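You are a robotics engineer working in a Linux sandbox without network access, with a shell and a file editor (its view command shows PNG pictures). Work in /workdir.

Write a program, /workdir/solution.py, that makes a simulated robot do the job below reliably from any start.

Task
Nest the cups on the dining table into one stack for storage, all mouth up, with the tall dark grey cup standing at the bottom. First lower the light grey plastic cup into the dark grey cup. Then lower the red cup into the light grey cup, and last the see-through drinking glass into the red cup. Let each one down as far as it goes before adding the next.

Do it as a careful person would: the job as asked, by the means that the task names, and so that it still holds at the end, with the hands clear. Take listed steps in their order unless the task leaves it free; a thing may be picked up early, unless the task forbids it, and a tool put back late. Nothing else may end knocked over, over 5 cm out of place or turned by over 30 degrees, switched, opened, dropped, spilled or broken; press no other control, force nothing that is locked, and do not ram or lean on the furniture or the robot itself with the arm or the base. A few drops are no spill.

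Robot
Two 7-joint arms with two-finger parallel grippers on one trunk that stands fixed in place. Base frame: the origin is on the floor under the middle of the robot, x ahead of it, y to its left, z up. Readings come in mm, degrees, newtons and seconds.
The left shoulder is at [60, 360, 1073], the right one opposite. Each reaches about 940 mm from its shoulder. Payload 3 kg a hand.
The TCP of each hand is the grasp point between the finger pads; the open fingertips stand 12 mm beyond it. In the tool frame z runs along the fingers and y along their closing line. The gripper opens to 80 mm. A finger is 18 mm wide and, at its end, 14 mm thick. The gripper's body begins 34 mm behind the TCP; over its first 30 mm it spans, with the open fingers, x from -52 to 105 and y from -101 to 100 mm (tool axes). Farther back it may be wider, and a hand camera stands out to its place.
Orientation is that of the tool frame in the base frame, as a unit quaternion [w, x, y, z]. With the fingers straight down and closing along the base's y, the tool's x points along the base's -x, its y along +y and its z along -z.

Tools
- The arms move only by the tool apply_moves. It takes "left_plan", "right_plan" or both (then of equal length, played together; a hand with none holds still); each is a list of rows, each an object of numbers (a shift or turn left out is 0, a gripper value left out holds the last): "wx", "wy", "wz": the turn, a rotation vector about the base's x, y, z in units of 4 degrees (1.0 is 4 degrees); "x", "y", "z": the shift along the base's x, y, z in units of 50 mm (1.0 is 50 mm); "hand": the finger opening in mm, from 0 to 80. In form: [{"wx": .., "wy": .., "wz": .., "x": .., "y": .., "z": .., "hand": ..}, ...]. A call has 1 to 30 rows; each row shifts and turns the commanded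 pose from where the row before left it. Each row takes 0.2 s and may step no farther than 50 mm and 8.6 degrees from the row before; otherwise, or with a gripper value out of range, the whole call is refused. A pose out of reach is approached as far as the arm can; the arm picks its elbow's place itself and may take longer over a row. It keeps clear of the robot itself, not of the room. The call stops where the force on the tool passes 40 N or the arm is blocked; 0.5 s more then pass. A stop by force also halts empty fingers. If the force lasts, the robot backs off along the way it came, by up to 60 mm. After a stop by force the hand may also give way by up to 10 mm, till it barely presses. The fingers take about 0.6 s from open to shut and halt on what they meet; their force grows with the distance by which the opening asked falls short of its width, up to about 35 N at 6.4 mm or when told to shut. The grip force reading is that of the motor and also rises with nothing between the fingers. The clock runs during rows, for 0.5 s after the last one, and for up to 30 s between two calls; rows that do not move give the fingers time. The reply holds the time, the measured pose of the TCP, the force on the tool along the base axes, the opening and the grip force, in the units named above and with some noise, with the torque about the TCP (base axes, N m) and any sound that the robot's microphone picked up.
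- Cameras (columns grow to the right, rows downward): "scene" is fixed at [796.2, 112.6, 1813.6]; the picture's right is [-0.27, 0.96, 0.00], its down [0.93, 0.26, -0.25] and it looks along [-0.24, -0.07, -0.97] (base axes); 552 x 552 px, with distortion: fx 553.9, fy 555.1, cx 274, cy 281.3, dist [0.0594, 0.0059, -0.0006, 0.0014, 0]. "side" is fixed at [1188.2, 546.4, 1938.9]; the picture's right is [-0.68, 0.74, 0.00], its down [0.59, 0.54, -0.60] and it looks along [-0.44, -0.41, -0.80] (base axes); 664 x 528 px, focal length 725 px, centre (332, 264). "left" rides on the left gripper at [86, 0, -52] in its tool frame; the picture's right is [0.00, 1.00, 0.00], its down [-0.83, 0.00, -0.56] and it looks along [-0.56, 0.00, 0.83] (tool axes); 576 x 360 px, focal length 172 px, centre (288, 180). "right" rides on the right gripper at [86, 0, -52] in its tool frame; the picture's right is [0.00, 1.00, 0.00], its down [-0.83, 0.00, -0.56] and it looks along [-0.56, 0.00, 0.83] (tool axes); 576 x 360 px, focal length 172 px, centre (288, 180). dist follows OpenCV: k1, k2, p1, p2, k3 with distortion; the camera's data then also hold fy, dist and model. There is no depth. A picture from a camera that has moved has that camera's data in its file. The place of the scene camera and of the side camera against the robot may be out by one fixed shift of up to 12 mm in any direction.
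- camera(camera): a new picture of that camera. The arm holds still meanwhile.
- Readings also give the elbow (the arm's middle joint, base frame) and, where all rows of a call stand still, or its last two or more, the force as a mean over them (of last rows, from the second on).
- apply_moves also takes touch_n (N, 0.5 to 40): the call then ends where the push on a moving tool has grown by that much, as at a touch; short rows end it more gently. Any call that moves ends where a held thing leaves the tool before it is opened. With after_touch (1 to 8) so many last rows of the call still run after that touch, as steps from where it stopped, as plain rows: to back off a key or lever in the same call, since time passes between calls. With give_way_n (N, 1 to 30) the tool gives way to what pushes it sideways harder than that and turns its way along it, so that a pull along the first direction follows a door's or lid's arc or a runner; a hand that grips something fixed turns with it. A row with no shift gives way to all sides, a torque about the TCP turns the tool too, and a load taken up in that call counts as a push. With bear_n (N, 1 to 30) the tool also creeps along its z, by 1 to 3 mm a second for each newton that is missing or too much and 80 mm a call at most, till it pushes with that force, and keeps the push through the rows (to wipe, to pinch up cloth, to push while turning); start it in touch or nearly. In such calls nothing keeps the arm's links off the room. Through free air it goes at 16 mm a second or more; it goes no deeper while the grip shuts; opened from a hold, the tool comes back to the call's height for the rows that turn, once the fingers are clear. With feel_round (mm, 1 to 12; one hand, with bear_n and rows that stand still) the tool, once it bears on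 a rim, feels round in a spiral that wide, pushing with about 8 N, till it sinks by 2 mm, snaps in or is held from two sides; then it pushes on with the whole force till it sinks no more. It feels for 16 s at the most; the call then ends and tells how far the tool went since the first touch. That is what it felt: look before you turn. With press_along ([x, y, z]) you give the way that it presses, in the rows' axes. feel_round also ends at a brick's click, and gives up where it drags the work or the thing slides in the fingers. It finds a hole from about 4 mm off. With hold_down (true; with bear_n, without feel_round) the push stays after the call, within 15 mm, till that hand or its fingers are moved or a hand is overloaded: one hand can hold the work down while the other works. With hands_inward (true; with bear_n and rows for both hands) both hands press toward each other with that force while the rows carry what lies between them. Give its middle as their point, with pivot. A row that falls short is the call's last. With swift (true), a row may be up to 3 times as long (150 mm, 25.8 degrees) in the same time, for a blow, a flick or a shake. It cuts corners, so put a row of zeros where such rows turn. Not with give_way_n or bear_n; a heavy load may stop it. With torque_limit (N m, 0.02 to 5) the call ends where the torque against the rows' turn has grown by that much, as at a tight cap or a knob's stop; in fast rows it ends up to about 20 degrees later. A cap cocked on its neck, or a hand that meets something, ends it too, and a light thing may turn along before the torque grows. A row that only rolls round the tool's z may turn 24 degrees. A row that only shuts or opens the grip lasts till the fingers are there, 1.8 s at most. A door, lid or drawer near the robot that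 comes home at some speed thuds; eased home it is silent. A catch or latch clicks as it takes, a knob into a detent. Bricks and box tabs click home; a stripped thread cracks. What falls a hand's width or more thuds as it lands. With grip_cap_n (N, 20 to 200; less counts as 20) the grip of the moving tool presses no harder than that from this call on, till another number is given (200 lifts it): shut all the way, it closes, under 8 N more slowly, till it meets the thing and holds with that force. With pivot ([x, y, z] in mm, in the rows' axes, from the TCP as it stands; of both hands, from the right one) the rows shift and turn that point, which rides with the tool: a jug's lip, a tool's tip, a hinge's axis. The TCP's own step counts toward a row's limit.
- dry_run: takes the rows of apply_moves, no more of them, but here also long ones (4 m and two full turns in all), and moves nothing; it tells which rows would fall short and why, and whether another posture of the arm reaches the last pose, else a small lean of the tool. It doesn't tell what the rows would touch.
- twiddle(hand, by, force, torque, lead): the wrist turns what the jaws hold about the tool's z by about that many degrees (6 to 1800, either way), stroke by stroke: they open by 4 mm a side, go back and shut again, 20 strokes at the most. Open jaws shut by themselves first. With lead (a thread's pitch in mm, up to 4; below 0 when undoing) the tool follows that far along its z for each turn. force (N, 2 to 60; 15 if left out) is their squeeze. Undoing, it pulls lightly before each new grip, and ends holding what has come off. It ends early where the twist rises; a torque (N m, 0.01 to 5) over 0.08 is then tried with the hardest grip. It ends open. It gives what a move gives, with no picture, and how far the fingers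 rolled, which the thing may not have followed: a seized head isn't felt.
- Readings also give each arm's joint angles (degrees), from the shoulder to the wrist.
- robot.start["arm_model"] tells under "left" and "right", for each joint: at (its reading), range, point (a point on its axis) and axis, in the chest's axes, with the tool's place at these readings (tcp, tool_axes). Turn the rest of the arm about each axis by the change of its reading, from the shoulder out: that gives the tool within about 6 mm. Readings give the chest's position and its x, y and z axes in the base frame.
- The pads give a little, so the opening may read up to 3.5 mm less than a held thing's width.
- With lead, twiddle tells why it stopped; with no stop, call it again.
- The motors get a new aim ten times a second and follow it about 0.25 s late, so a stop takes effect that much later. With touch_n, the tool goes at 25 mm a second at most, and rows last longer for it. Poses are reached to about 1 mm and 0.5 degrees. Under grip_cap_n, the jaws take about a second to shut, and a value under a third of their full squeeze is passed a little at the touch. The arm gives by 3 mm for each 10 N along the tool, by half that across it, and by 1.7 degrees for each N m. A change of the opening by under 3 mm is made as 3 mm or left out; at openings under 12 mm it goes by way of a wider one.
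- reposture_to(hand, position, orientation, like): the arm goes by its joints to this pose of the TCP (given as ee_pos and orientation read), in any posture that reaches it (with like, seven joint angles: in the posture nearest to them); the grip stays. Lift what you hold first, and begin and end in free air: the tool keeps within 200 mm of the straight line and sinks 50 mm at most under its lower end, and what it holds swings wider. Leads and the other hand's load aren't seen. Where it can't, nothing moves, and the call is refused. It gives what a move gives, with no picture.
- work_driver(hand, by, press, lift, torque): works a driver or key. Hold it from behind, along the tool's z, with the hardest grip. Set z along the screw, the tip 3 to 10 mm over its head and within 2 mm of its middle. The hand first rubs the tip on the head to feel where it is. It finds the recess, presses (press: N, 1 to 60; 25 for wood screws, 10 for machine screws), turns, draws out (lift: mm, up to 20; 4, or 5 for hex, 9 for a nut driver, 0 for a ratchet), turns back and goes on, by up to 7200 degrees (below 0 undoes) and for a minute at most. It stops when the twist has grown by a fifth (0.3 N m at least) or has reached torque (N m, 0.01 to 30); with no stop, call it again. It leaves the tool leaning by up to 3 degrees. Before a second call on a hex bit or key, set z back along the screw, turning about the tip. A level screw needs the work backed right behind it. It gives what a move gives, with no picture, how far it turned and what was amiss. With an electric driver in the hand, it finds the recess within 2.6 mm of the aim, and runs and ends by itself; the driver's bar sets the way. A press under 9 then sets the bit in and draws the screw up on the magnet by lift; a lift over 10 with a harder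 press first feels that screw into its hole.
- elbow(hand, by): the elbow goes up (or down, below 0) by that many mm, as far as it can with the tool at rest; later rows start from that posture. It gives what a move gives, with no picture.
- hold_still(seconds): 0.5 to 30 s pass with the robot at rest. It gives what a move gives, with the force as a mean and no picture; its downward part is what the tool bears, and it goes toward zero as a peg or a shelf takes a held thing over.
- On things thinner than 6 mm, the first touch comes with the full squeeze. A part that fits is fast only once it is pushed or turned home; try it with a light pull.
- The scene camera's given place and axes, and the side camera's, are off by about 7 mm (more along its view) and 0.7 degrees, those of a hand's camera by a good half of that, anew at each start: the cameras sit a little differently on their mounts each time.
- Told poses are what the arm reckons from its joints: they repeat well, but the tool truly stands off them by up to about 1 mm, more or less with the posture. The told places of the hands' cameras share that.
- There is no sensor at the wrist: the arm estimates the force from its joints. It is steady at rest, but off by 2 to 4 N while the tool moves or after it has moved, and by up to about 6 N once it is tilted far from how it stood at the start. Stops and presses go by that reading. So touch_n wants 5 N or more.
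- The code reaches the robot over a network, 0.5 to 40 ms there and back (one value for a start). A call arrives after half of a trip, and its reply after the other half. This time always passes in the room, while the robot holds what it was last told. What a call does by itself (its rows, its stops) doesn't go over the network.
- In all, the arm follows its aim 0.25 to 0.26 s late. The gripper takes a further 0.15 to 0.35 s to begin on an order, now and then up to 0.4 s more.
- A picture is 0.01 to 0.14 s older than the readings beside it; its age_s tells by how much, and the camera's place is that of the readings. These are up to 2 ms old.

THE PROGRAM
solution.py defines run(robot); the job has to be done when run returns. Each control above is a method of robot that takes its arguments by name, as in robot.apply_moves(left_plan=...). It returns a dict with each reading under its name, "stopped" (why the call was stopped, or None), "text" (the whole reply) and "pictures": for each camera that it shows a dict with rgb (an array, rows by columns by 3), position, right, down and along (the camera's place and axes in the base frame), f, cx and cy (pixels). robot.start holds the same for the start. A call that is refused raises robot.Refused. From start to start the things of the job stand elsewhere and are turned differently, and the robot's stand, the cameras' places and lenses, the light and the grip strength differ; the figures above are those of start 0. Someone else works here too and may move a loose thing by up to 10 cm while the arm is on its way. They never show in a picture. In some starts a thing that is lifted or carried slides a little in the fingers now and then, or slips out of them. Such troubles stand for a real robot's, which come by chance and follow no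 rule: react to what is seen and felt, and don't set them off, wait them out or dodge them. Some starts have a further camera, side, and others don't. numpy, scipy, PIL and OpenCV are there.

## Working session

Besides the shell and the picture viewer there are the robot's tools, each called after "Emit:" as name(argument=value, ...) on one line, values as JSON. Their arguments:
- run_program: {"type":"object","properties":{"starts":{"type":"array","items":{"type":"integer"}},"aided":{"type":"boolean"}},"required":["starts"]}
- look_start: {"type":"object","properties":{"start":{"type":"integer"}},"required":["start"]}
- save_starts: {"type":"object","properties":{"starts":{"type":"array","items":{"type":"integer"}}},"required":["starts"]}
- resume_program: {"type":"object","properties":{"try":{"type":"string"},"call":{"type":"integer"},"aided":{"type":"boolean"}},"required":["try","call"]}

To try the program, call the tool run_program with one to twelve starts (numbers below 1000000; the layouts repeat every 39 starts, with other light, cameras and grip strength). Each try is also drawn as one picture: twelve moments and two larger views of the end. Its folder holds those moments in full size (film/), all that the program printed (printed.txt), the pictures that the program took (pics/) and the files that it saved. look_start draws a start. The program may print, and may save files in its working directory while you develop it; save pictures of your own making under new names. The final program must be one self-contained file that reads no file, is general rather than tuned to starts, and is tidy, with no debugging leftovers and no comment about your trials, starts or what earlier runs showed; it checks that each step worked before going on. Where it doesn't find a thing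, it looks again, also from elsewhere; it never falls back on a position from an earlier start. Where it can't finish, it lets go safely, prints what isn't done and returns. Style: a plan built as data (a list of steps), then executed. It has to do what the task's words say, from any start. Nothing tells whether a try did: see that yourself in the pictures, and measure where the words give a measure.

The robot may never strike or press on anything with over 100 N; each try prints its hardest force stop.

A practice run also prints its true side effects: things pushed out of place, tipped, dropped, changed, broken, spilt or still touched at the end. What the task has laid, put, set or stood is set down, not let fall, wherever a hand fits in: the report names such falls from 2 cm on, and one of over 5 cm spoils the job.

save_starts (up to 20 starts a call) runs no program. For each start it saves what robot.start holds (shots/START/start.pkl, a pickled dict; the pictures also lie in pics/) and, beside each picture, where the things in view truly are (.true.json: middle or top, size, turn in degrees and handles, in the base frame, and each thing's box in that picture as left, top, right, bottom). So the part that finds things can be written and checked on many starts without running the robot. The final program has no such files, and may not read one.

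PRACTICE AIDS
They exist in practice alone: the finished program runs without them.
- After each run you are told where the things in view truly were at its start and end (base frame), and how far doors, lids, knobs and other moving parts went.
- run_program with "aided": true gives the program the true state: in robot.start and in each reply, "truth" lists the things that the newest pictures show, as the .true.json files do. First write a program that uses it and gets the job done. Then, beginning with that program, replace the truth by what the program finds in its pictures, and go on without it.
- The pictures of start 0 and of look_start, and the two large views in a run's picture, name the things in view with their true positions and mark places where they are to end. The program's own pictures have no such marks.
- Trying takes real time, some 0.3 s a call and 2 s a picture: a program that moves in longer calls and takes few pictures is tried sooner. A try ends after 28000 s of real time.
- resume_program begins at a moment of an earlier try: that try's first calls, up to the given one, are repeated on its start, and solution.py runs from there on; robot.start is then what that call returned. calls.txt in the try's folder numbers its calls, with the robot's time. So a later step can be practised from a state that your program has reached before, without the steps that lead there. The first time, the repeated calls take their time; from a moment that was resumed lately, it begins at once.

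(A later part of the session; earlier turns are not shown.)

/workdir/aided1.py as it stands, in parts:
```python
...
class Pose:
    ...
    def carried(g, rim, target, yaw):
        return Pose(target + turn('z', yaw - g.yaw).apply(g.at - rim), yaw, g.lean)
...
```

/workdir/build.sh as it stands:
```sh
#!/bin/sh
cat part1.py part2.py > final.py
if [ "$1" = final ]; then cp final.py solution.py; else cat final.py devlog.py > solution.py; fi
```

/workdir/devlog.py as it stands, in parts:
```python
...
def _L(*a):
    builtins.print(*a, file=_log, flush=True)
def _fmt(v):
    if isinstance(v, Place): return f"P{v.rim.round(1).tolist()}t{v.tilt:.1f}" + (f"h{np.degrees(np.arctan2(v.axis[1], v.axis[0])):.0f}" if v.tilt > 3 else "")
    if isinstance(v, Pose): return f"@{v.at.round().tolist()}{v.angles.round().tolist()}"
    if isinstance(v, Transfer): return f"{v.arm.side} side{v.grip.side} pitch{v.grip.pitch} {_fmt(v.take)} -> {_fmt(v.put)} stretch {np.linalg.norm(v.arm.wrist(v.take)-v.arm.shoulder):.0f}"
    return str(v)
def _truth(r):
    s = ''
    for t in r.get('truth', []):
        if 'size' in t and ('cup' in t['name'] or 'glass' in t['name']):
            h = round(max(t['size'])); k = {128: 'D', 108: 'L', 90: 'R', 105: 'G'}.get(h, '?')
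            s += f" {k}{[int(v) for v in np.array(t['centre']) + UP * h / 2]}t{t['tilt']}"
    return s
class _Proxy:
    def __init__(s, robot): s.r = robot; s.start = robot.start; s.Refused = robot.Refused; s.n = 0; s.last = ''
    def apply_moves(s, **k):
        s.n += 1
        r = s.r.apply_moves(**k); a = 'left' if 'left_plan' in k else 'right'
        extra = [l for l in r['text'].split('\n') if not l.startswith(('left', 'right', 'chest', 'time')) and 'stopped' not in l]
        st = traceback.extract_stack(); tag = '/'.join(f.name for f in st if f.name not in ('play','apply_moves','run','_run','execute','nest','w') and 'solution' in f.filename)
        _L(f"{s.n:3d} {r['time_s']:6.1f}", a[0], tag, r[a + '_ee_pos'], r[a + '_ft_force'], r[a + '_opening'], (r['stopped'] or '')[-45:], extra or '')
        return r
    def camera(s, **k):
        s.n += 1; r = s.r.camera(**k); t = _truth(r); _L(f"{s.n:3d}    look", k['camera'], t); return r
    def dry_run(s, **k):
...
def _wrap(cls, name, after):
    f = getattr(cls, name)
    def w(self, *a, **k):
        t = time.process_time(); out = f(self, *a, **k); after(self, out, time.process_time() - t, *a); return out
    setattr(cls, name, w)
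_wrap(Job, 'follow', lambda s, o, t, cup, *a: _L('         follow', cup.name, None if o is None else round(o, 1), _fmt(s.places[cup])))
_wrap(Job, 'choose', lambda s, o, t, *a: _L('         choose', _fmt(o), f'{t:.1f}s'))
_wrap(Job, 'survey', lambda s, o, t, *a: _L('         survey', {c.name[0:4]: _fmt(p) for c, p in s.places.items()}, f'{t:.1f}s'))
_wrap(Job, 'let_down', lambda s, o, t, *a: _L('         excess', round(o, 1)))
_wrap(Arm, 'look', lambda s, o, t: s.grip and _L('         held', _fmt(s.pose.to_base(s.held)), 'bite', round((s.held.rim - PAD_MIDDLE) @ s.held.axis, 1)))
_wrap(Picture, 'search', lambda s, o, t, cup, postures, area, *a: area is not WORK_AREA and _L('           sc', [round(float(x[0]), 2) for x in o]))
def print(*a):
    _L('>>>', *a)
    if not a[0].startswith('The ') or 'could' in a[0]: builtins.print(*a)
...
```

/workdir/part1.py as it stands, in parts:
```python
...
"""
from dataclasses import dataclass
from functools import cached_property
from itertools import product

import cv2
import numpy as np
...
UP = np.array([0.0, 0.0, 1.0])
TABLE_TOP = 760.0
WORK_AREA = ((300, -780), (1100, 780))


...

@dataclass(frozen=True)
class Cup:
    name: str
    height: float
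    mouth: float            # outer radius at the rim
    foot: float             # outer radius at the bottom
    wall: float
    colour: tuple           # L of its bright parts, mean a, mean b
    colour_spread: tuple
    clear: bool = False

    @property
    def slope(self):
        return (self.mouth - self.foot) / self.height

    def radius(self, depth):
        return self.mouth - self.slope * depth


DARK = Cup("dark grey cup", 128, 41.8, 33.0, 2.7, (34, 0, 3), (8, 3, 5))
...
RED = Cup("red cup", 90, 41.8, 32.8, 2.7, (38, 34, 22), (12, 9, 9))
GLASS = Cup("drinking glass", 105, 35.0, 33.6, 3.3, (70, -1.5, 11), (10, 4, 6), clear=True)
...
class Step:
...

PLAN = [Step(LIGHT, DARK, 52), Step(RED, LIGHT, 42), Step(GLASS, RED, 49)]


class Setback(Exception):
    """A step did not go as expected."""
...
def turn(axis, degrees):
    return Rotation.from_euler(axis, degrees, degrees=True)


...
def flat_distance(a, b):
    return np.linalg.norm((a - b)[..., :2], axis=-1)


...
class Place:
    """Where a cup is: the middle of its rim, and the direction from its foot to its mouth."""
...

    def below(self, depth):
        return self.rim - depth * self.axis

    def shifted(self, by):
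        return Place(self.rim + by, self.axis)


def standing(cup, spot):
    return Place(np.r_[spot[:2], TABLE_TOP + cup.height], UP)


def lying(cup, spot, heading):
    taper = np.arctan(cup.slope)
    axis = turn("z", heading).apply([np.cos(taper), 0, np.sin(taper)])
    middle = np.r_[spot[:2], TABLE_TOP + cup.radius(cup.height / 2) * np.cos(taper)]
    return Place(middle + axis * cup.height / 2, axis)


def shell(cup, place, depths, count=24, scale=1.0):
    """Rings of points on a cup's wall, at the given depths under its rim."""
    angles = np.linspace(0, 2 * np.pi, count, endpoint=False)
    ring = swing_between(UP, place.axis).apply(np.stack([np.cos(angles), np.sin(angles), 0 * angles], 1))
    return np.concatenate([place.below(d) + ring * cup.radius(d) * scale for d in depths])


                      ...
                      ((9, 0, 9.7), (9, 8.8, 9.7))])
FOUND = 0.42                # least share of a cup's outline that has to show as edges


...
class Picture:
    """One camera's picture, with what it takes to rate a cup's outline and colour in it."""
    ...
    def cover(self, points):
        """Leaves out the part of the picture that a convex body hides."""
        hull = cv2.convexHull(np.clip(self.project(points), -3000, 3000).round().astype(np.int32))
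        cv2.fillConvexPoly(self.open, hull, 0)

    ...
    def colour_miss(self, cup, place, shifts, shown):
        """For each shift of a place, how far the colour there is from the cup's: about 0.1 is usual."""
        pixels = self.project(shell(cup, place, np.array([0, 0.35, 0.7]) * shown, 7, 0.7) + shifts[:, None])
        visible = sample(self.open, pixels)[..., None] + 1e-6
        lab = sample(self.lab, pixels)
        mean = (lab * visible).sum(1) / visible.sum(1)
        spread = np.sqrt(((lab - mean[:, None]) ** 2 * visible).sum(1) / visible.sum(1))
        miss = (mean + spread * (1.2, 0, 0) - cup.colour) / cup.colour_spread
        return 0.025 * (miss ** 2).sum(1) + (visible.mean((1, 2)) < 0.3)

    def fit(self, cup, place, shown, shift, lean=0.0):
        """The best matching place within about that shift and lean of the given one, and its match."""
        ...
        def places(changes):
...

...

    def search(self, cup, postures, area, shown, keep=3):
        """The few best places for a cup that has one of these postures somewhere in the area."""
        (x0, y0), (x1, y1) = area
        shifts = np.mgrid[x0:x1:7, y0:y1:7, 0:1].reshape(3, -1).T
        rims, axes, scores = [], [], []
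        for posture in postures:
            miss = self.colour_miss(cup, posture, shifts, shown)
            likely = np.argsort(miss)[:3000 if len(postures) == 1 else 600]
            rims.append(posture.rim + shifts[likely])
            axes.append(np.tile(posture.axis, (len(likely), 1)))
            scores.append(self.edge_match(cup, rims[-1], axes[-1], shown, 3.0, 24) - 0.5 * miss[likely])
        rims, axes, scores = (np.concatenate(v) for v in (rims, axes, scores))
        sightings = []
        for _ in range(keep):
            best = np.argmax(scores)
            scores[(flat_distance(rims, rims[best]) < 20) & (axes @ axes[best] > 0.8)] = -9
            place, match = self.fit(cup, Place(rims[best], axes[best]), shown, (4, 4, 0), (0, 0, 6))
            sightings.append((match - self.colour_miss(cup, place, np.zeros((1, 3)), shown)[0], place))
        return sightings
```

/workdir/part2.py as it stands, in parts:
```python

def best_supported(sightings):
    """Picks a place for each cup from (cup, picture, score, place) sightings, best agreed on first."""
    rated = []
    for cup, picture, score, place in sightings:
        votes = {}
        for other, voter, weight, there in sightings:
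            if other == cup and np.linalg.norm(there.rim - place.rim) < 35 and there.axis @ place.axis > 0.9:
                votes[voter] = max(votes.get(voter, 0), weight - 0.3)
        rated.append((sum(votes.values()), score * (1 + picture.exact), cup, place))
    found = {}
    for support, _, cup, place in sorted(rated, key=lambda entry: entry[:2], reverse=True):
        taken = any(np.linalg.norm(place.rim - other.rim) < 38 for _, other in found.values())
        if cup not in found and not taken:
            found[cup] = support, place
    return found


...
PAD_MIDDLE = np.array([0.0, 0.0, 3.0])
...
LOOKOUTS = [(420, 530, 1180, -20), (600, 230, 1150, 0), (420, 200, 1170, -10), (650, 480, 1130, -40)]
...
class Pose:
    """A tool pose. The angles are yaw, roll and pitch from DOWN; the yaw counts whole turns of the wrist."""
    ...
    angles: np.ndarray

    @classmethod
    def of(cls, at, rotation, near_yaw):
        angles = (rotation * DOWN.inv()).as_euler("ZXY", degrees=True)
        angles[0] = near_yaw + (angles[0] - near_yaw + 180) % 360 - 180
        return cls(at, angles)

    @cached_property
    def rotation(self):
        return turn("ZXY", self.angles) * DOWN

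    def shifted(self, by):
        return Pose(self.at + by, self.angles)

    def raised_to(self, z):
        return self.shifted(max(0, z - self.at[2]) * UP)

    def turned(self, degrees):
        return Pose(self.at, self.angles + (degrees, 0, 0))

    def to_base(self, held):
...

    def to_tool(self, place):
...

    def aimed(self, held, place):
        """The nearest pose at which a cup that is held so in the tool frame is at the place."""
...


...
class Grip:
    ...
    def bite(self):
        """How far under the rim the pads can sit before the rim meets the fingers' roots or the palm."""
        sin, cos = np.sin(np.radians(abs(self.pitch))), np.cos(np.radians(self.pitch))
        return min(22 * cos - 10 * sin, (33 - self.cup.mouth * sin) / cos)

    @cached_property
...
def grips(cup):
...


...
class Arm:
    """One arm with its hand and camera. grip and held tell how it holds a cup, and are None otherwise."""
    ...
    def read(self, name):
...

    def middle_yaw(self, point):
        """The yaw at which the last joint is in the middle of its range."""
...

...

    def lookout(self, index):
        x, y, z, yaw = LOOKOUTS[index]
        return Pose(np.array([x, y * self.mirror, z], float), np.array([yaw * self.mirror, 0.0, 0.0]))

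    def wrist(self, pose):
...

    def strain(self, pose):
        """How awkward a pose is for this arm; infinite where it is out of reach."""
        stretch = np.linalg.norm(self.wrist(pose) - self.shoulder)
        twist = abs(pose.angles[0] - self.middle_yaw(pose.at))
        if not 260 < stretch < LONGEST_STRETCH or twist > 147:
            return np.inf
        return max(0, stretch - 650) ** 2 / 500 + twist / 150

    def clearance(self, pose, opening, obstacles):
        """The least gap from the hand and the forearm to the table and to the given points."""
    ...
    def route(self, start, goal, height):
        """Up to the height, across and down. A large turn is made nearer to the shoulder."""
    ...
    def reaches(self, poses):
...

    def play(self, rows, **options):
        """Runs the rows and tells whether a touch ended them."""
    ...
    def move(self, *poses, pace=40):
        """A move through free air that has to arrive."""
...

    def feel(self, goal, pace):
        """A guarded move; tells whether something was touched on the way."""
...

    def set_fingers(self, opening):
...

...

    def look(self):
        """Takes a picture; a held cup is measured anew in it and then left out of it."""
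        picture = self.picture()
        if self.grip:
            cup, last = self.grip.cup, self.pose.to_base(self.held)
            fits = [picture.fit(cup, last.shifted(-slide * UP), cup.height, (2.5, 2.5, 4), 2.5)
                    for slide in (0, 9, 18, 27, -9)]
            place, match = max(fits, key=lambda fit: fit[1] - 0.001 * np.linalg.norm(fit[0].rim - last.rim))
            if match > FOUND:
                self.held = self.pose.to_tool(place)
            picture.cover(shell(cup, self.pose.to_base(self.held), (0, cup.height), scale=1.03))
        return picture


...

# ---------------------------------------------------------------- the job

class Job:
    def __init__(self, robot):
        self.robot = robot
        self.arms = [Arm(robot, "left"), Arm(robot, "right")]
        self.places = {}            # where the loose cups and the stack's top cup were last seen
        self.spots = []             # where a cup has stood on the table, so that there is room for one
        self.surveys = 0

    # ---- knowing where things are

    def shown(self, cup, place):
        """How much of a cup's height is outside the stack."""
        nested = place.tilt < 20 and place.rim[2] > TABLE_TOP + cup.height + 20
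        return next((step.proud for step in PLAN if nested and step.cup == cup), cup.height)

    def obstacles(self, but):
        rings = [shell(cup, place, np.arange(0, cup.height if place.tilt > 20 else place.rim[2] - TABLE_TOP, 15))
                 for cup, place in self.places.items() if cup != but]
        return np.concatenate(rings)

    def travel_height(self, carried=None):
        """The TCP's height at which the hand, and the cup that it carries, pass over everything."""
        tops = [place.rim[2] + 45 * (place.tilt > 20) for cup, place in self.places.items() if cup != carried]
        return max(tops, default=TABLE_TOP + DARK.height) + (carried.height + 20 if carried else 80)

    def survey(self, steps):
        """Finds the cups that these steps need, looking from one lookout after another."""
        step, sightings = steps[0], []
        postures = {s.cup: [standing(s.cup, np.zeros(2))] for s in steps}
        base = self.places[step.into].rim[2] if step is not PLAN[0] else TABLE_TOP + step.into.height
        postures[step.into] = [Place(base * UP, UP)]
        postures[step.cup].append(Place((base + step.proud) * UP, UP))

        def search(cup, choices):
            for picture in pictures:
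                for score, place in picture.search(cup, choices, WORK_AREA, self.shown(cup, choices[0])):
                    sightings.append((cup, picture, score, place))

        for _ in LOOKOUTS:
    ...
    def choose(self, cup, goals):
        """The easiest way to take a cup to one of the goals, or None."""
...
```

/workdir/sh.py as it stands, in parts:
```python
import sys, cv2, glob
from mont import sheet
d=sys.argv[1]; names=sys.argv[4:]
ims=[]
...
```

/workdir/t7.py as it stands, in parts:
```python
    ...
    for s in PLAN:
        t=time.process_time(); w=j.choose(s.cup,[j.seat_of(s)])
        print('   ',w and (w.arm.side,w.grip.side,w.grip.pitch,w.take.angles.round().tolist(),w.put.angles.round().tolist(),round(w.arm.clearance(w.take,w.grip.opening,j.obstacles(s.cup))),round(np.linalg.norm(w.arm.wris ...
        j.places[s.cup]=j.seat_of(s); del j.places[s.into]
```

View /workdir/v/s.png

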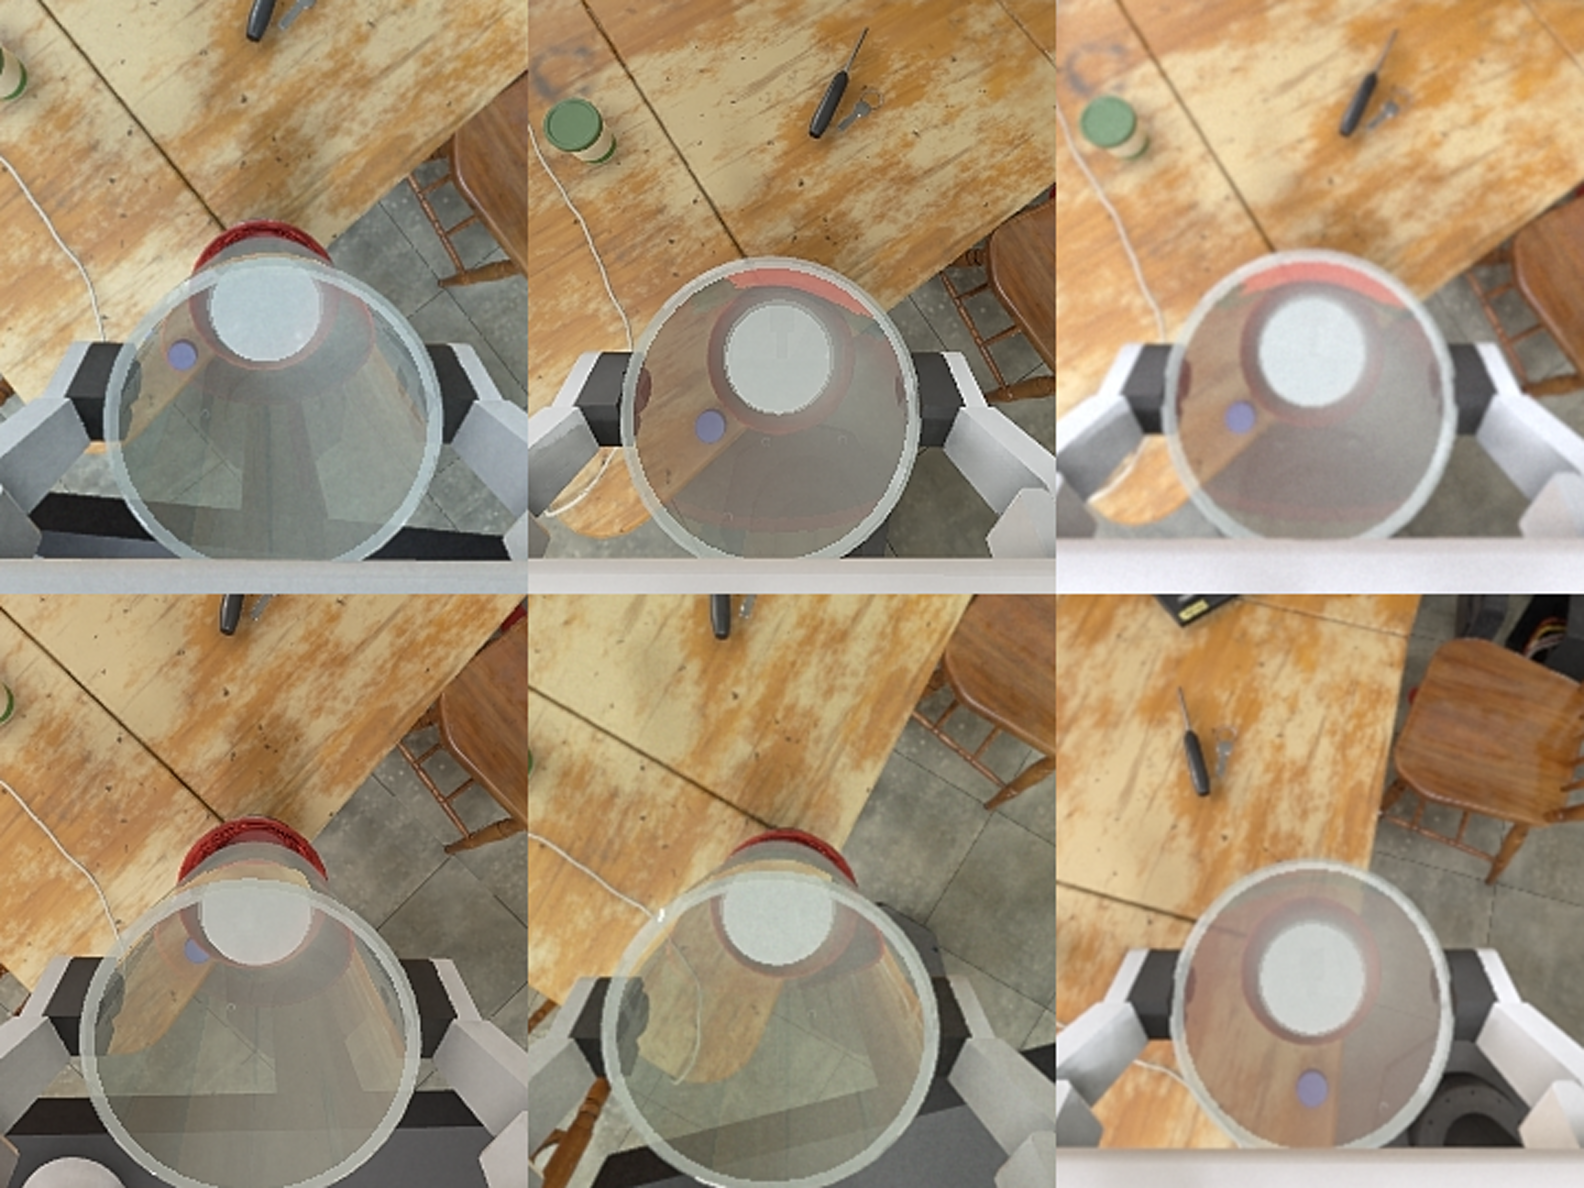

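```bash
cd /workdir && python3 - <<'EOF'
s=open('part2.py').read()
head=s[:s.index('@dataclass(frozen=True)\nclass Transfer:')]
head=head.replace('''        return min(22 * cos - 10 * sin, (33 - self.cup.mouth * sin) / cos)
''','''        return min(22 * cos - 6 * sin, (33 - self.cup.mouth * sin) / cos)

    @property
    def sighted(self):
        """Whether the hand's camera then sees enough of the cup, and of what is under it, to nest it."""
        return self.pitch <= 10 if self.cup.clear else -10 <= self.pitch <= 30
''')
head=head.replace('''        return max(0, stretch - 650) ** 2 / 500 + twist / 150''','''        return (max(0, stretch - 665) ** 2 + max(0, 330 - stretch) ** 2) / 500 + twist / 150''')
head=head.replace('''    def lookout(self, index):''','''    @property
    def load(self):
        """The held cup's place."""
        return self.pose.to_base(self.held)

    def lookout(self, index):''')
head=head[:head.index('    def look(self):')]+'''    def look(self, shown=None):
        """Takes a picture; a held cup is measured anew in it and, unless it is clear, then left out of it."""
        picture = self.picture()
        if self.grip:
            cup, last = self.grip.cup, self.load
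            fits = [picture.fit(cup, last.shifted(-slide * UP), shown or cup.height, (2.5, 2.5, 4), 2.5)
                    for slide in (0, 9, 18, 27, -9)]
            place, match = max(fits, key=lambda fit: fit[1] - 0.001 * np.linalg.norm(fit[0].rim - last.rim))
            if match > FOUND:
                self.held = self.pose.to_tool(place)
            if not cup.clear:
                picture.cover(shell(cup, self.load, (0, cup.height), scale=1.03))
        return picture


'''
head=head.replace('''    def turned(self, degrees):
        return Pose(self.at, self.angles + (degrees, 0, 0))
''','''    def turned(self, degrees, about):
        return Pose(about + turn("z", degrees).apply(self.at - about), self.angles + (degrees, 0, 0))

    def aside(self):
        """The pose from which the camera sees past a held cup to what is under it at this pose."""
        yaw, _, pitch = self.angles
        return self.shifted(turn("z", yaw).apply([60 + pitch, 0, 0]))
''')
tail='''# ---------------------------------------------------------------- the job

class Job:
    def __init__(self, robot):
        self.robot = robot
        self.arms = [Arm(robot, "left"), Arm(robot, "right")]
        self.places = {}            # where the stack's top cup and the cups on the table were last seen
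        self.spots = []             # where a cup has stood on the table, so that there is room for one
        self.surveys = 0

    @property
    def carrier(self):
        return next((arm for arm in self.arms if arm.grip), None)

    # ---- knowing where things are

    def survey(self, steps):
        """Finds the cups that these steps need, looking from one lookout after another."""
        step, sightings = steps[0], []
        base = TABLE_TOP + step.into.height if step is PLAN[0] else self.places[step.into].rim[2]
        heights = {s.cup: [TABLE_TOP + s.cup.height] for s in steps} | {step.into: [base]}
        heights[step.cup].append(base + step.proud)
        if self.carrier:
            del heights[self.carrier.grip.cup]

        def search(cup, postures):
            for picture in pictures:
                sightings.extend((cup, picture, *seen) for seen in picture.search(cup, postures, WORK_AREA))

        for _ in LOOKOUTS:
            pictures = self.pictures_from_next_lookout()
            for cup in heights:
                for height in heights[cup]:
                    search(cup, [Place(height * UP, UP)])
            for cup in heights.keys() - best_supported(sightings, 0.7).keys():
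                search(cup, lying_postures(cup))
            found = best_supported(sightings, 0.4)
            if step.cup in found and is_nested(step.cup, found[step.cup]):
                found[step.into] = found[step.cup].shifted(-step.proud * UP)
            if found.keys() == heights.keys():
                break
        self.places.update(found)
        self.spots += [place.rim for cup, place in found.items() if place.upright and not is_nested(cup, place)]
        for cup in {step.cup, step.into} & heights.keys() - found.keys():
            raise Setback(f"the {cup.name} is nowhere to be seen")

    def pictures_from_next_lookout(self):
        if self.surveys:
            self.park(*self.arms)
            for arm in self.arms:
                with suppress(Setback):
                    self.travel(arm, arm.lookout(0 if arm.grip else self.surveys % len(LOOKOUTS)))
        self.surveys += 1
        fixed = sorted(self.robot.start["pictures"].keys() - {"left", "right"})
        return ([arm.look() for arm in self.arms]
                + [Picture(self.robot.camera(camera=name)["pictures"][name]) for name in fixed])

    def follow(self, cup, picture, least=FOUND):
        """Finds a cup again near where it was; tells how far from there it is, or None if it does not show."""
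        last = self.places[cup]
        postures = [Place(last.rim[2] * UP, UP)] if last.upright else lying_postures(cup)
        others = [place.rim for other, place in self.places.items() if other != cup]
        sightings = [(score, place) for score, place in picture.search(cup, postures, last.rim[:2] + NEARBY)
                     if all(np.linalg.norm(place.rim - rim) > APART for rim in others)]
        score, place = max(sightings, key=itemgetter(0), default=(0, None))
        if score < least:
            return None
        if np.linalg.norm(place.rim - picture.eye) < 160:
            place, _ = picture.fit(cup, place, shown_height(cup, place), (2, 2, 3), 1.5)
        self.places[cup] = place
        return np.linalg.norm(place.rim - last.rim)

    def insist(self, cup, picture):
        moved = self.follow(cup, picture)
        if moved is None:
            raise Setback(f"the {cup.name} does not show where it was")
        return moved

    def seat_of(self, step):
        return Place(self.places[step.into].rim + step.proud * UP, UP)

    def free_spots(self, cup):
        others = [place.below(depth) for other, place in self.places.items() if other != cup for depth in (0, 80)]
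        spots = []
        for spot in reversed(self.spots):
            if all(flat_distance(spot, p) > 95 for p in others) and all(flat_distance(spot, p) > 30 for p in spots):
                spots.append(spot)
        return [standing(cup, spot) for spot in spots]

    def travel_height(self, carried=None):
        """The TCP's height at which the hand, and the cup that it carries, pass over everything."""
        tops = [place.rim[2] + (0 if place.upright else cup.mouth) for cup, place in self.places.items()
                if cup != carried]
        return max(tops + [TABLE_TOP + DARK.height]) + (carried.height + 20 if carried else 80)

    # ---- planning

    def poses_at(self, place, arm, grip, held):
        """The poses within reach and clear of other things that hold a cup at a place, each with a cost."""
        cup, options = grip.cup, []
        obstacles = np.concatenate([shell(other, there, np.arange(0, depth_to_table(other, there), 15))
                                    for other, there in self.places.items() if other != cup])
        heading = np.degrees(np.arctan2(place.axis[1], place.axis[0]))
        for yaw in heading + 15 * (np.arange(-10, 11) + round((arm.middle_yaw(place.rim) - heading) / 15)):
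            pose = Pose(place.rim, np.array([yaw, 0, 0])).aimed(held, place)
            high = pose.raised_to(self.travel_height(cup))
            cost = max(map(arm.strain, [pose, high, high.aside()] if is_nested(cup, place) else [pose, high]))
            if cost < np.inf and (gap := arm.clearance(pose, grip.opening, obstacles)) > 5:
                options.append((cost + max(0, 35 - gap) ** 2 / 120, pose))
        return sorted(options, key=itemgetter(0))

    def choose_grip(self, cup, goals, choices):
        """The arm, grip and pose with which a cup is most easily taken to one of the goals, or None."""
        options = []
        for arm, grip in product(self.arms, choices):
            takes = self.poses_at(self.places[cup], arm, grip, grip.held)[:4]
            puts = [option for goal in goals if takes for option in self.poses_at(goal, arm, grip, grip.held)]
            for take_cost, take in takes if puts else ():
                cost, put = min(((cost + effort(take, put), put) for cost, put in puts), key=itemgetter(0))
                options.append((cost + take_cost + grip.cost, arm, grip, take, put))
        for _, arm, grip, take, put in sorted(options, key=itemgetter(0))[:25]:
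            self.park(*(other for other in self.arms if other is not arm))
            there = arm.route(arm.pose, take, self.travel_height())
            if arm.reaches(there + arm.route(take, put, self.travel_height(cup))):
                return arm, grip, take
        return None

    def choose_put(self, arm, goals):
        """The goal that the held cup most easily gets to, with the pose for that, or None."""
        options = [(cost + effort(arm.pose, put), put, goal)
                   for goal in goals for cost, put in self.poses_at(goal, arm, arm.grip, arm.held)]
        for _, put, goal in sorted(options, key=itemgetter(0))[:15]:
            if arm.reaches(arm.route(arm.pose, put, self.travel_height(arm.grip.cup))):
                return put, goal
        return None

    # ---- acting

    def travel(self, arm, goal, pace=40):
        arm.move(*arm.route(arm.pose, goal, self.travel_height(arm.grip and arm.grip.cup)), pace=pace)

    def rise(self, arm):
        height = self.travel_height(arm.grip and arm.grip.cup)
        if arm.pose.at[2] < height - 10:
            arm.move(arm.pose.raised_to(height), pace=25)

    def park(self, *arms):
        for arm in sorted(arms, key=lambda arm: arm.pose.at[1] * arm.mirror):
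            if np.linalg.norm(arm.pose.at - arm.lookout(0).at) > 20:
                self.travel(arm, arm.lookout(0))

    def approach(self, arm, grip, take):
        """Brings the open fingers to just before the rim in stages, with a look at each.

        Tells whether the cup is still near enough to the place that the pose was chosen for.
        """
        cup = grip.cup
        planned, gaps = self.places[cup], [35, 35, 6]
        arm.set_fingers(grip.opening)
        for look in range(10):
            place = self.places[cup]
            pose = take.aimed(grip.held, place.shifted((grip.bite + 13 + gaps[0]) * place.axis))
            self.travel(arm, pose if look else pose.raised_to(self.travel_height()), 25 if look else 40)
            picture = arm.look()
            moved = self.insist(cup, picture)
            if not look:
                for other in self.places.keys() - {cup}:
                    self.follow(other, picture, SURE)
            if np.linalg.norm(self.places[cup].rim - planned.rim) > 15:
                break
            if moved < 3 or not look:
                gaps.pop(0)
            if not gaps:
                return True
        return False

    def take(self, cup, step):
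        """Grips a cup so that it can go into the stack or, failing that, onto a free spot."""
        for _ in range(6):
            place, choice = self.places[cup], None
            if cup == step.cup and place.upright:
                choice = self.choose_grip(cup, [self.seat_of(step)], [grip for grip in grips(cup) if grip.sighted])
            direct = choice is not None
            if not direct:
                spots = [spot for spot in self.free_spots(cup) if np.linalg.norm(spot.rim - place.rim) > 50]
                choice = self.choose_grip(cup, spots, grips(cup))
            if not choice:
                raise Setback(f"no arm can get hold of the {cup.name}")
            if self.approach(*choice):
                break
        else:
            raise Setback(f"the {cup.name} does not stay in place")
        (arm, grip, take), place = choice, self.places[cup]
        if arm.feel(take.aimed(grip.held, place), 10):
            raise Setback(f"the fingers met something on their way to the {cup.name}")
        arm.set_fingers(0)
        if not grip.fits(arm.read("opening")):
            arm.set_fingers(grip.opening)
            arm.move(arm.pose.shifted((grip.bite + 25) * place.axis), pace=15)
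            raise Setback(f"the fingers did not close on the {cup.name}")
        arm.grip, arm.held = grip, arm.pose.to_tool(place)
        if place.upright and not is_nested(cup, place):
            self.spots = [spot for spot in self.spots if flat_distance(spot, place.rim) > 50] + [place.rim] * direct

    def line_up(self, arm, put, step):
        """Measures the stack from beside it, brings the held cup over it and enters its mouth."""
        def over(gap):
            return put.aimed(arm.held, Place(self.places[step.into].rim + (step.cup.height + gap) * UP, UP))

        for _ in range(8):
            self.travel(arm, over(30).aside(), 30)
            if self.insist(step.into, arm.look()) > 4:
                continue
            arm.move(over(30), over(12), pace=20)
            stack = self.places[step.into]
            place, match = arm.look().fit(step.into, stack, shown_height(step.into, stack), (2, 2, 0))
            if match > FAINT and flat_distance(place.rim, stack.rim) < 5:
                self.places[step.into] = place if match > SURE else stack
                arm.move(over(6), pace=10)
                if arm.feel(over(-15), 5):
                    raise Setback(f"the {step.cup.name} caught on the rim of the {step.into.name}")
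                return
            self.rise(arm)
        raise Setback(f"the {step.into.name} does not stay in place")

    def let_down(self, arm, goal):
        """Lowers the held cup until it is borne, and tells how far above the goal that is."""
        for margin, pace in ((18, 10), (-15, 2)):
            drop = arm.load.rim[2] - goal.rim[2] - margin
            if drop > 4 and arm.feel(arm.pose.shifted(-drop * UP), pace):
                arm.look(shown_height(arm.grip.cup, goal))
                return arm.load.rim[2] - goal.rim[2]
        raise Setback(f"nothing bears the {arm.grip.cup.name}")

    def seat(self, arm, step):
        """Lets the cup down as far as it goes; where it binds early, it is eased up and turned a little."""
        seat = self.seat_of(step)
        inward = np.sign(arm.middle_yaw(seat.rim) - arm.pose.angles[0])
        for twist in (18, 9, -18, None):
            excess = self.let_down(arm, seat)
            if excess > 25:
                raise Setback(f"the {step.cup.name} sticks high in the {step.into.name}")
            if excess < 5 or twist is None:
                break
            eased = arm.pose.shifted(14 * UP)
            arm.move(eased, pace=5)
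            arm.move(eased.turned(twist * inward, seat.rim), pace=20)
        unloaded = arm.read("ft_force")[2]
        for _ in range(8):
            arm.play([{"z": -2 / 50}, {}, {}])
            if arm.read("ft_force")[2] - unloaded > 8:
                break
        arm.play([{"z": 3 / 50}])

    def let_go(self, arm):
        """Opens the fingers, draws them up off the cup and looks at how it stands."""
        grip = arm.grip
        self.places[grip.cup] = arm.load
        arm.set_fingers(grip.opening)
        arm.move(arm.pose.shifted((grip.bite + 48) * UP), pace=15)
        self.insist(grip.cup, arm.look())

    def set_down(self, arm):
        """Stands the held cup on a free spot of the table."""
        choice = self.choose_put(arm, self.free_spots(arm.grip.cup))
        if not choice:
            raise Setback(f"there is no room to set the {arm.grip.cup.name} down")
        put, goal = choice
        self.travel(arm, put.aimed(arm.held, goal.shifted(40 * UP)), 25)
        arm.look()
        arm.move(put.aimed(arm.held, goal.shifted(18 * UP)), pace=10)
        self.let_down(arm, goal)
        self.let_go(arm)

    def advance(self, step):
        """Does the next part of a step, and tells whether the step is then done."""
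        arm = self.carrier
        if not arm:
            self.take(step.cup if self.places[step.into].upright else step.into, step)
            return False
        if np.linalg.norm(arm.load.rim - self.seat_of(step).rim) > 30:
            self.rise(arm)
            arm.look()
            firm = (arm.held.rim - PAD_MIDDLE) @ arm.held.axis > -3
            ready = firm and arm.grip.sighted and arm.grip.cup == step.cup and self.places[step.into].upright
            choice = ready and self.choose_put(arm, [self.seat_of(step)])
            if not choice:
                self.set_down(arm)
                return False
            self.line_up(arm, choice[0], step)
        self.seat(arm, step)
        self.let_go(arm)
        place, seat = self.places[step.cup], self.seat_of(step)
        if flat_distance(place.rim, seat.rim) > 15 or place.rim[2] > seat.rim[2] + 14 or place.tilt > 8:
            raise Setback(f"the {step.cup.name} does not sit down in the {step.into.name}")
        del self.places[step.into]
        return True

    def execute(self, plan):
        """Works through the plan and returns the steps that could not be done."""
        for index, step in enumerate(plan):
            for attempt in range(ATTEMPTS):
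                try:
                    if attempt or step.cup not in self.places:
                        self.survey(plan[index:])
                    if any(self.advance(step) for _ in range(8)):
                        print(f"The {step.cup.name} is in the {step.into.name}.")
                        break
                except (Setback, self.robot.Refused) as setback:
                    print(f"Setback: {setback}.")
            else:
                return plan[index:]
        return []

    def clear_away(self):
        """Sets down what is still held and takes both hands out of the way."""
        if self.carrier:
            self.set_down(self.carrier)
        self.park(*self.arms)


def run(robot):
    job = Job(robot)
    undone = job.execute(PLAN)
    try:
        job.clear_away()
    except (Setback, robot.Refused) as setback:
        print(f"The hands are not clear: {setback}.")
    for step in undone:
        print(f"Not done: the {step.cup.name} is not in the {step.into.name}.")
'''
head=head.replace('''def best_supported(sightings):''','''def best_supported(sightings, least):''').replace('''        taken = any(np.linalg.norm(place.rim - other.rim) < 38 for _, other in found.values())
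        if cup not in found and not taken:
            found[cup] = support, place''','''        taken = any(np.linalg.norm(place.rim - other.rim) < APART for other in found.values())
        if support > least and cup not in found and not taken:
            found[cup] = place''').replace('key=lambda entry: entry[:2]','key=itemgetter(0, 1)')
head=head.replace('''    @cached_property
    def held(self):''','''    @property
    def cost(self):
        """A steep hand bites less deep, and a camera that leans down sees the rim edge-on."""
        return (self.pitch / (18 if self.pitch < 0 else 11)) ** 2

    @cached_property
    def held(self):''')
head=head.replace('''@dataclass(frozen=True)
class Grip:''','''def effort(start, end):
    return abs(end.angles[0] - start.angles[0]) / 200 + flat_distance(start.at, end.at) / 200


@dataclass(frozen=True)
class Grip:''')
open('part2.py','w').write(head+tail)

p=open('part1.py').read()
p=p.replace('from dataclasses import dataclass\n','from contextlib import suppress\nfrom dataclasses import dataclass\n').replace('from itertools import product\n','from itertools import product\nfrom operator import itemgetter\n')
p=p.replace('''WORK_AREA = ((300, -780), (1100, 780))
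''','''WORK_AREA = np.array([(300, -780), (1100, 780)])
NEARBY = np.array([(-140, -140), (140, 140)])
''')
p=p.replace('''Step(GLASS, RED, 49)]
''','''Step(GLASS, RED, 49)]
ATTEMPTS = 6
''')
p=p.replace('''    def below(self, depth):''','''    @property
    def upright(self):
        return self.tilt < 25

    def below(self, depth):''')
a=p.index('def lying(cup'); b=p.index('def shell(')
p=p[:a]+'''def lying_postures(cup):
    """The cup on its side at the origin of the table, with its mouth to every side."""
    taper = np.arctan(cup.slope)
    axes = [turn("z", heading).apply([np.cos(taper), 0, np.sin(taper)]) for heading in range(0, 360, 15)]
    return [Place((TABLE_TOP + cup.mouth * np.cos(taper)) * UP, axis) for axis in axes]


def is_nested(cup, place):
    return place.upright and place.rim[2] > TABLE_TOP + cup.height + 30


def shown_height(cup, place):
    """How much of a resting cup's height is outside the stack."""
    return next((step.proud for step in PLAN if step.cup == cup and is_nested(cup, place)), cup.height)


def depth_to_table(cup, place):
    return place.rim[2] - TABLE_TOP if place.upright else cup.height


'''+p[b:]
p=p.replace('''FOUND = 0.42                # least share of a cup's outline that has to show as edges
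''','''FAINT, FOUND, SURE = 0.3, 0.42, 0.57        # shares of a cup's outline that show as edges
APART = 38                                  # sightings with their rims nearer than this are one cup
''')
p=p.replace('''        return 0.025 * (miss ** 2).sum(1) + (visible.mean((1, 2)) < 0.3)''','''        takes_on_colour = cup.clear and shown < cup.height
        return (0.005 if takes_on_colour else 0.025) * (miss ** 2).sum(1) + (visible.mean((1, 2)) < 0.25)''')
p=p.replace('''    def search(self, cup, postures, area, shown, keep=3):''','''    def search(self, cup, postures, area, keep=3):''').replace('''        (x0, y0), (x1, y1) = area
''','''        (x0, y0), (x1, y1) = area
        shown = shown_height(cup, postures[0])
''')
open('part1.py','w').write(p)
d=open('devlog.py').read()
d=d.replace('''    if isinstance(v, Transfer): return f"{v.arm.side} side{v.grip.side} pitch{v.grip.pitch} {_fmt(v.take)} -> {_fmt(v.put)} stretch {np.linalg.norm(v.arm.wrist(v.take)-v.arm.shoulder):.0f}"
''','''    if isinstance(v, tuple) and len(v) == 3: return f"{v[0].side} side{v[1].side} pitch{v[1].pitch} {_fmt(v[2])} stretch {np.linalg.norm(v[0].wrist(v[2])-v[0].shoulder):.0f}"
    if isinstance(v, tuple): return ' '.join(map(_fmt, v))
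''').replace("_wrap(Job, 'choose', ","_wrap(Job, 'choose_put', lambda s, o, t, *a: _L('         put', _fmt(o), f'{t:.1f}s'))\n_wrap(Job, 'choose_grip', ")
d=d.replace("_wrap(Arm, 'look', lambda s, o, t:","_wrap(Arm, 'look', lambda s, o, t, *a:")
d=d.replace("s.n += 1; r = s.r.camera(**k); t = _truth(r); _L(f\"{s.n:3d}    look\"","s.n += 1; s.pics += 1; r = s.r.camera(**k); t = _truth(r); _L(f\"{s.n:3d}    look#{s.pics}\"").replace("s.last = ''","s.pics = 0")
d=d.replace("def print(*a):","""import sys
_wrap(Picture, 'fit', lambda s, o, t, cup, *a: sys._getframe(2).f_code.co_name == 'line_up' and _L('         over', _fmt(o[0]), round(o[1], 2)))
def print(*a):""").replace("(r['stopped'] or '')[-45:]","('TOUCH' if 'as much as' in (r['stopped'] or '') else (r['stopped'] or '')[:110])").replace("'execute','nest','w'","'execute','advance','w','<genexpr>'")
open('devlog.py','w').write(d)
t=open('t7.py').read()
t=t.replace("w=j.choose(s.cup,[j.seat_of(s)])","w=j.choose_grip(s.cup,[j.seat_of(s)],[g for g in grips(s.cup) if g.sighted])").replace("(w.arm.side,w.grip.side,w.grip.pitch,w.take.angles.round().tolist(),w.put.angles.round().tolist(),round(w.arm.clearance(w.take,w.grip.opening,j.obstacles(s.cup))),round(np.linalg.norm(w.arm.wrist(w.take)-w.arm.shoulder)),r.rows)","(w[0].side,w[1].side,w[1].pitch,w[2].angles.round().tolist(),round(np.linalg.norm(w[0].wrist(w[2])-w[0].shoulder)),r.rows)")
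open('t7.py','w').write(t)
EOF
./build.sh; export OMP_NUM_THREADS=1 OPENBLAS_NUM_THREADS=1; (python3 t7.py $(seq 0 19) > /tmp/a.txt &  python3 t7.py $(seq 20 38) > /tmp/b.txt; wait); cat /tmp/a.txt /tmp/b.txt | paste - - - - | sed 's/   */ /g; s/\.0//g' | cut -c1-220
```

```text
0 [2.6, 5.4, 2.9, 8] 6.4	 ('left', 1, 10, [-51, -5, -10], 646, 9) 0.3	 ('left', -1, 0, [-61, 6, 0], 625, 10) 0.2	 ('right', 0, -30, [168, -0, 30], 653, 14) 0.1
1 [2, 0.7, 2.4, 1.4] 6.1	 ('right', 1, -10, [138, -5, 10], 624, 11) 0.3	 ('left', 1, 0, [-33, -6, 0], 643, 8) 0.2	 ('right', 0, -30, [202, 0, 30], 660, 16) 0.1
2 [2.4, 1.6, 2.1, 2.3] 5.9	 ('right', 1, 0, [146, -5, 0], 645, 11) 0.3	 ('left', -1, 0, [-68, 6, 0], 624, 9) 0.2	 ('right', 0, -38, [190, 0, 38], 687, 18) 0.1
3 [3.1, 2.3, 2.1, 4.9] 6.1	 ('left', 1, 0, [-58, -5, 0], 604, 9) 0.3	 ('left', 1, 0, [-64, -6, -0], 624, 9) 0.2	 ('right', 0, -20, [179, -0, 20], 642, 14) 0.1
4 [0.5, 1.2, 3.2, 5.7] 5.9	 ('left', 1, 0, [-60, -5, 0], 574, 9) 0.3	 ('left', -1, 0, [-64, 6, -0], 494, 9) 0.2	 ('right', 0, 10, [41, 0, -10], 643, 12) 0.2
5 [2.4, 2.6, 2.3, 7.3] 6	 ('left', 1, 0, [-80, -5, -0], 636, 9) 0.3	 ('left', 1, 0, [-53, -6, 0], 590, 9) 0.2	 ('right', 0, -20, [192, -0, 20], 654, 16) 0.1
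6 [3.8, 5, 4.9, 6.1] 5.9	 ('left', 1, 0, [-61, -5, -0], 634, 9) 0.3	 ('left', 1, 0, [-59, -6, -0], 618, 9) 0.2	 ('right', 0, -20, [168, 0, 20], 629, 13) 0.2
7 [1.6, 6.7, 2.4, 1.7] 5.9	 ('left', 1, 0, [-51, -5, -0], 646, 9) 0.3	 ('left', -1, 0, [-60, 6, -0], 548, 10) 0.2	 ('right', 0, -20, [183, 0, 20], 648, 16) 0.1
8 [1.1, 10.8, 7.7, 13] 6.1	 ('left', -1, 0, [-80, 5, 0], 644, 9) 0.3	 ('left', -1, 0, [-62, 6, -0], 596, 10) 0.2	 ('right', 0, -20, [177, -0, 20], 637, 15) 0.1
9 [0.8, 1.6, 2.9, 2.7] 6	 ('left', 1, -10, [-59, -5, 10], 567, 9) 0.4	 ('left', -1, 0, [-55, 6, 0], 504, 10) 0.2	 ('right', 0, 0, [69, -0, -0], 641, 11) 0.1
10 [0.3, 1.2, 4.6, 1.9] 6.1	 ('left', 1, 0, [-74, -5, -0], 636, 9) 0.4	 ('left', -1, 0, [-58, 6, -0], 573, 10) 0.3	 ('right', 0, -30, [175, -0, 30], 648, 16) 0.1
11 [5.5, 6.4, 4.1, 8.5] 6	 ('left', 1, 0, [-61, -5, -0], 629, 9) 0.3	 ('left', -1, 0, [-63, 6, -0], 574, 10) 0.2	 ('right', 0, -30, [200, -0, 30], 669, 15) 0.1
12 [1.8, 1.9, 2.6, 1.7] 6.1	 ('left', 1, 0, [-66, -5, -0], 562, 9) 0.4	 ('left', 1, 0, [-50, -6, 0], 585, 9) 0.3	 ('right', 0, -20, [206, 0, 20], 654, 16) 0.1
13 [0.6, 2, 2.1, 3.3] 6	 ('left', 1, 0, [-46, -5, -0], 648, 9) 0.3	 ('left', 1, 0, [-52, -6, -0], 638, 9) 0.2	 ('right', 0, -20, [184, -0, 20], 645, 15) 0.2
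14 [1.6, 2, 1.5, 2.9] 5.9	 ('left', 1, 0, [-66, -5, -0], 581, 9) 0.4	 ('left', 1, 0, [-56, -6, 0], 544, 9) 0.3	 ('right', 0, 0, [85, -0, 0], 625, 11) 0.2
15 [1.2, 2.4, 4.4, 5.9] 6.3	 ('left', 1, 0, [-58, -5, -0], 616, 9) 0.3	 ('left', -1, 0, [-57, 6, 0], 565, 9) 0.2	 ('right', 0, -30, [201, 0, 30], 656, 15) 0.1
16 [1.7, 3.2, 2.7, 1.3] 6	 ('left', 1, 0, [-76, -5, 0], 622, 9) 0.4	 ('left', -1, 0, [-53, 6, -0], 549, 10) 0.2	 ('right', 0, -30, [187, 0, 30], 653, 16) 0.1
17 [2, 1.2, 0.5, 1.6] 6	 ('left', 1, 0, [-74, -5, 0], 572, 9) 0.4	 ('left', 1, 0, [-55, -6, 0], 517, 9) 0.3	 ('right', 0, -20, [141, 0, 20], 641, 13) 0.1
18 [5.1, 6.7, 1.6, 3.2] 6	 ('left', 1, 0, [-67, -5, -0], 587, 9) 0.3	 ('left', 1, 0, [-56, -6, 0], 579, 9) 0.2	 ('right', 0, -38, [185, -0, 38], 679, 16) 0.1
19 [0.3, 5.5, 3.4, 0.9] 6.1	 ('left', 1, 0, [-46, -5, -0], 657, 9) 0.3	 ('left', 1, 0, [-52, -6, 0], 636, 9) 0.2	 ('right', 0, -20, [191, 0, 20], 659, 16) 0.1
20 [1.7, 5.7, 4.2, 9.3] 6.1	 ('left', 1, 0, [-67, -5, 0], 606, 9) 0.3	 ('left', 1, 0, [-50, -6, -0], 594, 9) 0.2	 ('right', 0, 10, [67, -0, -10], 623, 11) 0.2
21 [4, 5, 4.7, 1.8] 5.8	 ('right', -1, -10, [76, 5, 10], 418, 9) 0.2	 ('right', -1, 0, [49, 6, -0], 514, 9) 0.2	 ('right', 0, 0, [28, -0, -0], 384, 7) 0.2
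22 [1.5, 2.6, 2.5, 4.1] 5.8	 ('left', 1, 0, [-71, -5, -0], 659, 9) 0.3	 ('left', 1, 0, [-16, -6, 0], 644, 9) 0.2	 ('right', 0, -30, [198, -0, 30], 667, 14) 0.1
23 [5.2, 5.8, 6, 1.1] 4.4	 ('left', 1, -10, [-57, -5, 10], 575, 9) 0.3	 ('left', 1, 0, [-49, -6, 0], 594, 9) 0.2	 ('right', 0, -20, [174, 0, 20], 639, 14) 0.2
24 [1.5, 6.5, 2.4, 5.1] 5.8	 ('left', 1, 0, [-68, -5, -0], 595, 9) 0.3	 ('left', -1, 0, [-52, 6, -0], 510, 10) 0.2	 ('right', 0, -45, [190, -0, 45], 685, 18) 0.1
25 [1.3, 1.5, 3.2, 0.8] 6.1	 ('left', 1, -10, [-69, -5, 10], 615, 9) 0.3	 ('left', 1, 0, [-51, -6, -0], 603, 9) 0.2	 ('right', 0, -20, [171, 0, 20], 639, 15) 0.1
26 [0.7, 4, 3.1, 6.1] 6.1	 ('right', -1, 0, [77, 5, -0], 356, 9) 0.3	 ('right', -1, 0, [47, 6, 0], 556, 10) 0.2	 ('right', 0, 0, [23, -0, -0], 384, 10) 0.2
27 [1.9, 2.1, 2.3, 3.2] 6.1	 ('left', 1, 0, [-52, -5, -0], 591, 9) 0.3	 ('left', -1, 0, [-68, 6, -0], 571, 10) 0.2	 ('right', 0, -20, [179, -0, 20], 645, 15) 0.1
28 [3, 2.1, 2.3, 4.9] 6	 ('right', -1, 0, [151, 5, 0], 647, 14) 0.3	 ('left', -1, 0, [-61, 6, -0], 633, 10) 0.2	 ('right', 0, 10, [36, 0, -10], 640, 11) 0.1
29 [1.8, 5.1, 4.8, 9.4] 6.1	 ('left', 1, 0, [-54, -5, 0], 631, 9) 0.3	 ('left', 1, 0, [-55, -6, 0], 595, 9) 0.2	 ('right', 0, -30, [195, -0, 30], 658, 16) 0.1
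30 [4, 2.2, 5.2, 7.4] 6.3	 ('left', 1, 0, [-73, -5, 0], 623, 9) 0.3	 ('left', 1, 0, [-63, -6, 0], 590, 9) 0.2	 ('right', 0, 0, [73, 0, 0], 635, 13) 0.2
31 [7.6, 4.4, 10.8, 6.7] 6	 ('right', 1, -10, [146, -5, 10], 660, 11) 0.3	 ('left', -1, 0, [-97, 6, 0], 593, 10) 0.2	 ('right', 0, -38, [205, 0, 38], 681, 16) 0.1
32 [0.6, 3.9, 4.4, 8.7] 6.2	 ('left', 1, 0, [-68, -5, -0], 583, 9) 0.4	 ('left', -1, 0, [-54, 6, 0], 505, 10) 0.2	 ('right', 0, -20, [198, 0, 20], 646, 16) 0.1
33 [2, 4.3, 4.7, 0.6] 6.2	 ('left', 1, 0, [-57, -5, 0], 589, 9) 0.4	 ('left', 1, 0, [-46, -6, -0], 642, 10) 0.2	 ('right', 0, -20, [167, 0, 20], 639, 13) 0.2
34 [2.2, 4.7, 2.2, 3.9] 6.1	 ('left', 1, -10, [-70, -5, 10], 600, 9) 0.3	 ('left', 1, 0, [-56, -6, -0], 613, 9) 0.2	 ('right', 0, -38, [193, -0, 38], 673, 16) 0.1
35 [1, 1.7, 3.1, 6.3] 6.3	 ('left', -1, 0, [-76, 5, -0], 602, 9) 0.3	 ('left', -1, 0, [-61, 6, -0], 548, 10) 0.2	 ('right', 0, -38, [184, 0, 38], 677, 16) 0.1
36 [0.8, 3.3, 2.3, 6.5] 4.7	 ('left', 1, 0, [-74, -5, 0], 604, 9) 0.4	 ('left', 1, 0, [-52, -6, -0], 602, 10) 0.2	 ('right', 0, -20, [180, 0, 20], 646, 16) 0.1
37 [1.9, 2.8, 3.7, 9] 6.1	 ('right', 1, 0, [126, -5, 0], 603, 10) 0.3	 ('left', -1, 0, [-64, 6, -0], 600, 10) 0.2	 ('right', 0, -30, [184, 0, 30], 670, 16) 0.1
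38 [2.2, 4.3, 6, 6.4] 9.6	 ('left', -1, -10, [-71, 5, 10], 650, 9) 0.3	 ('left', -1, 0, [-51, 6, -0], 597, 10) 0.2	 ('right', 0, -20, [190, 0, 20], 651, 16) 0.1
```

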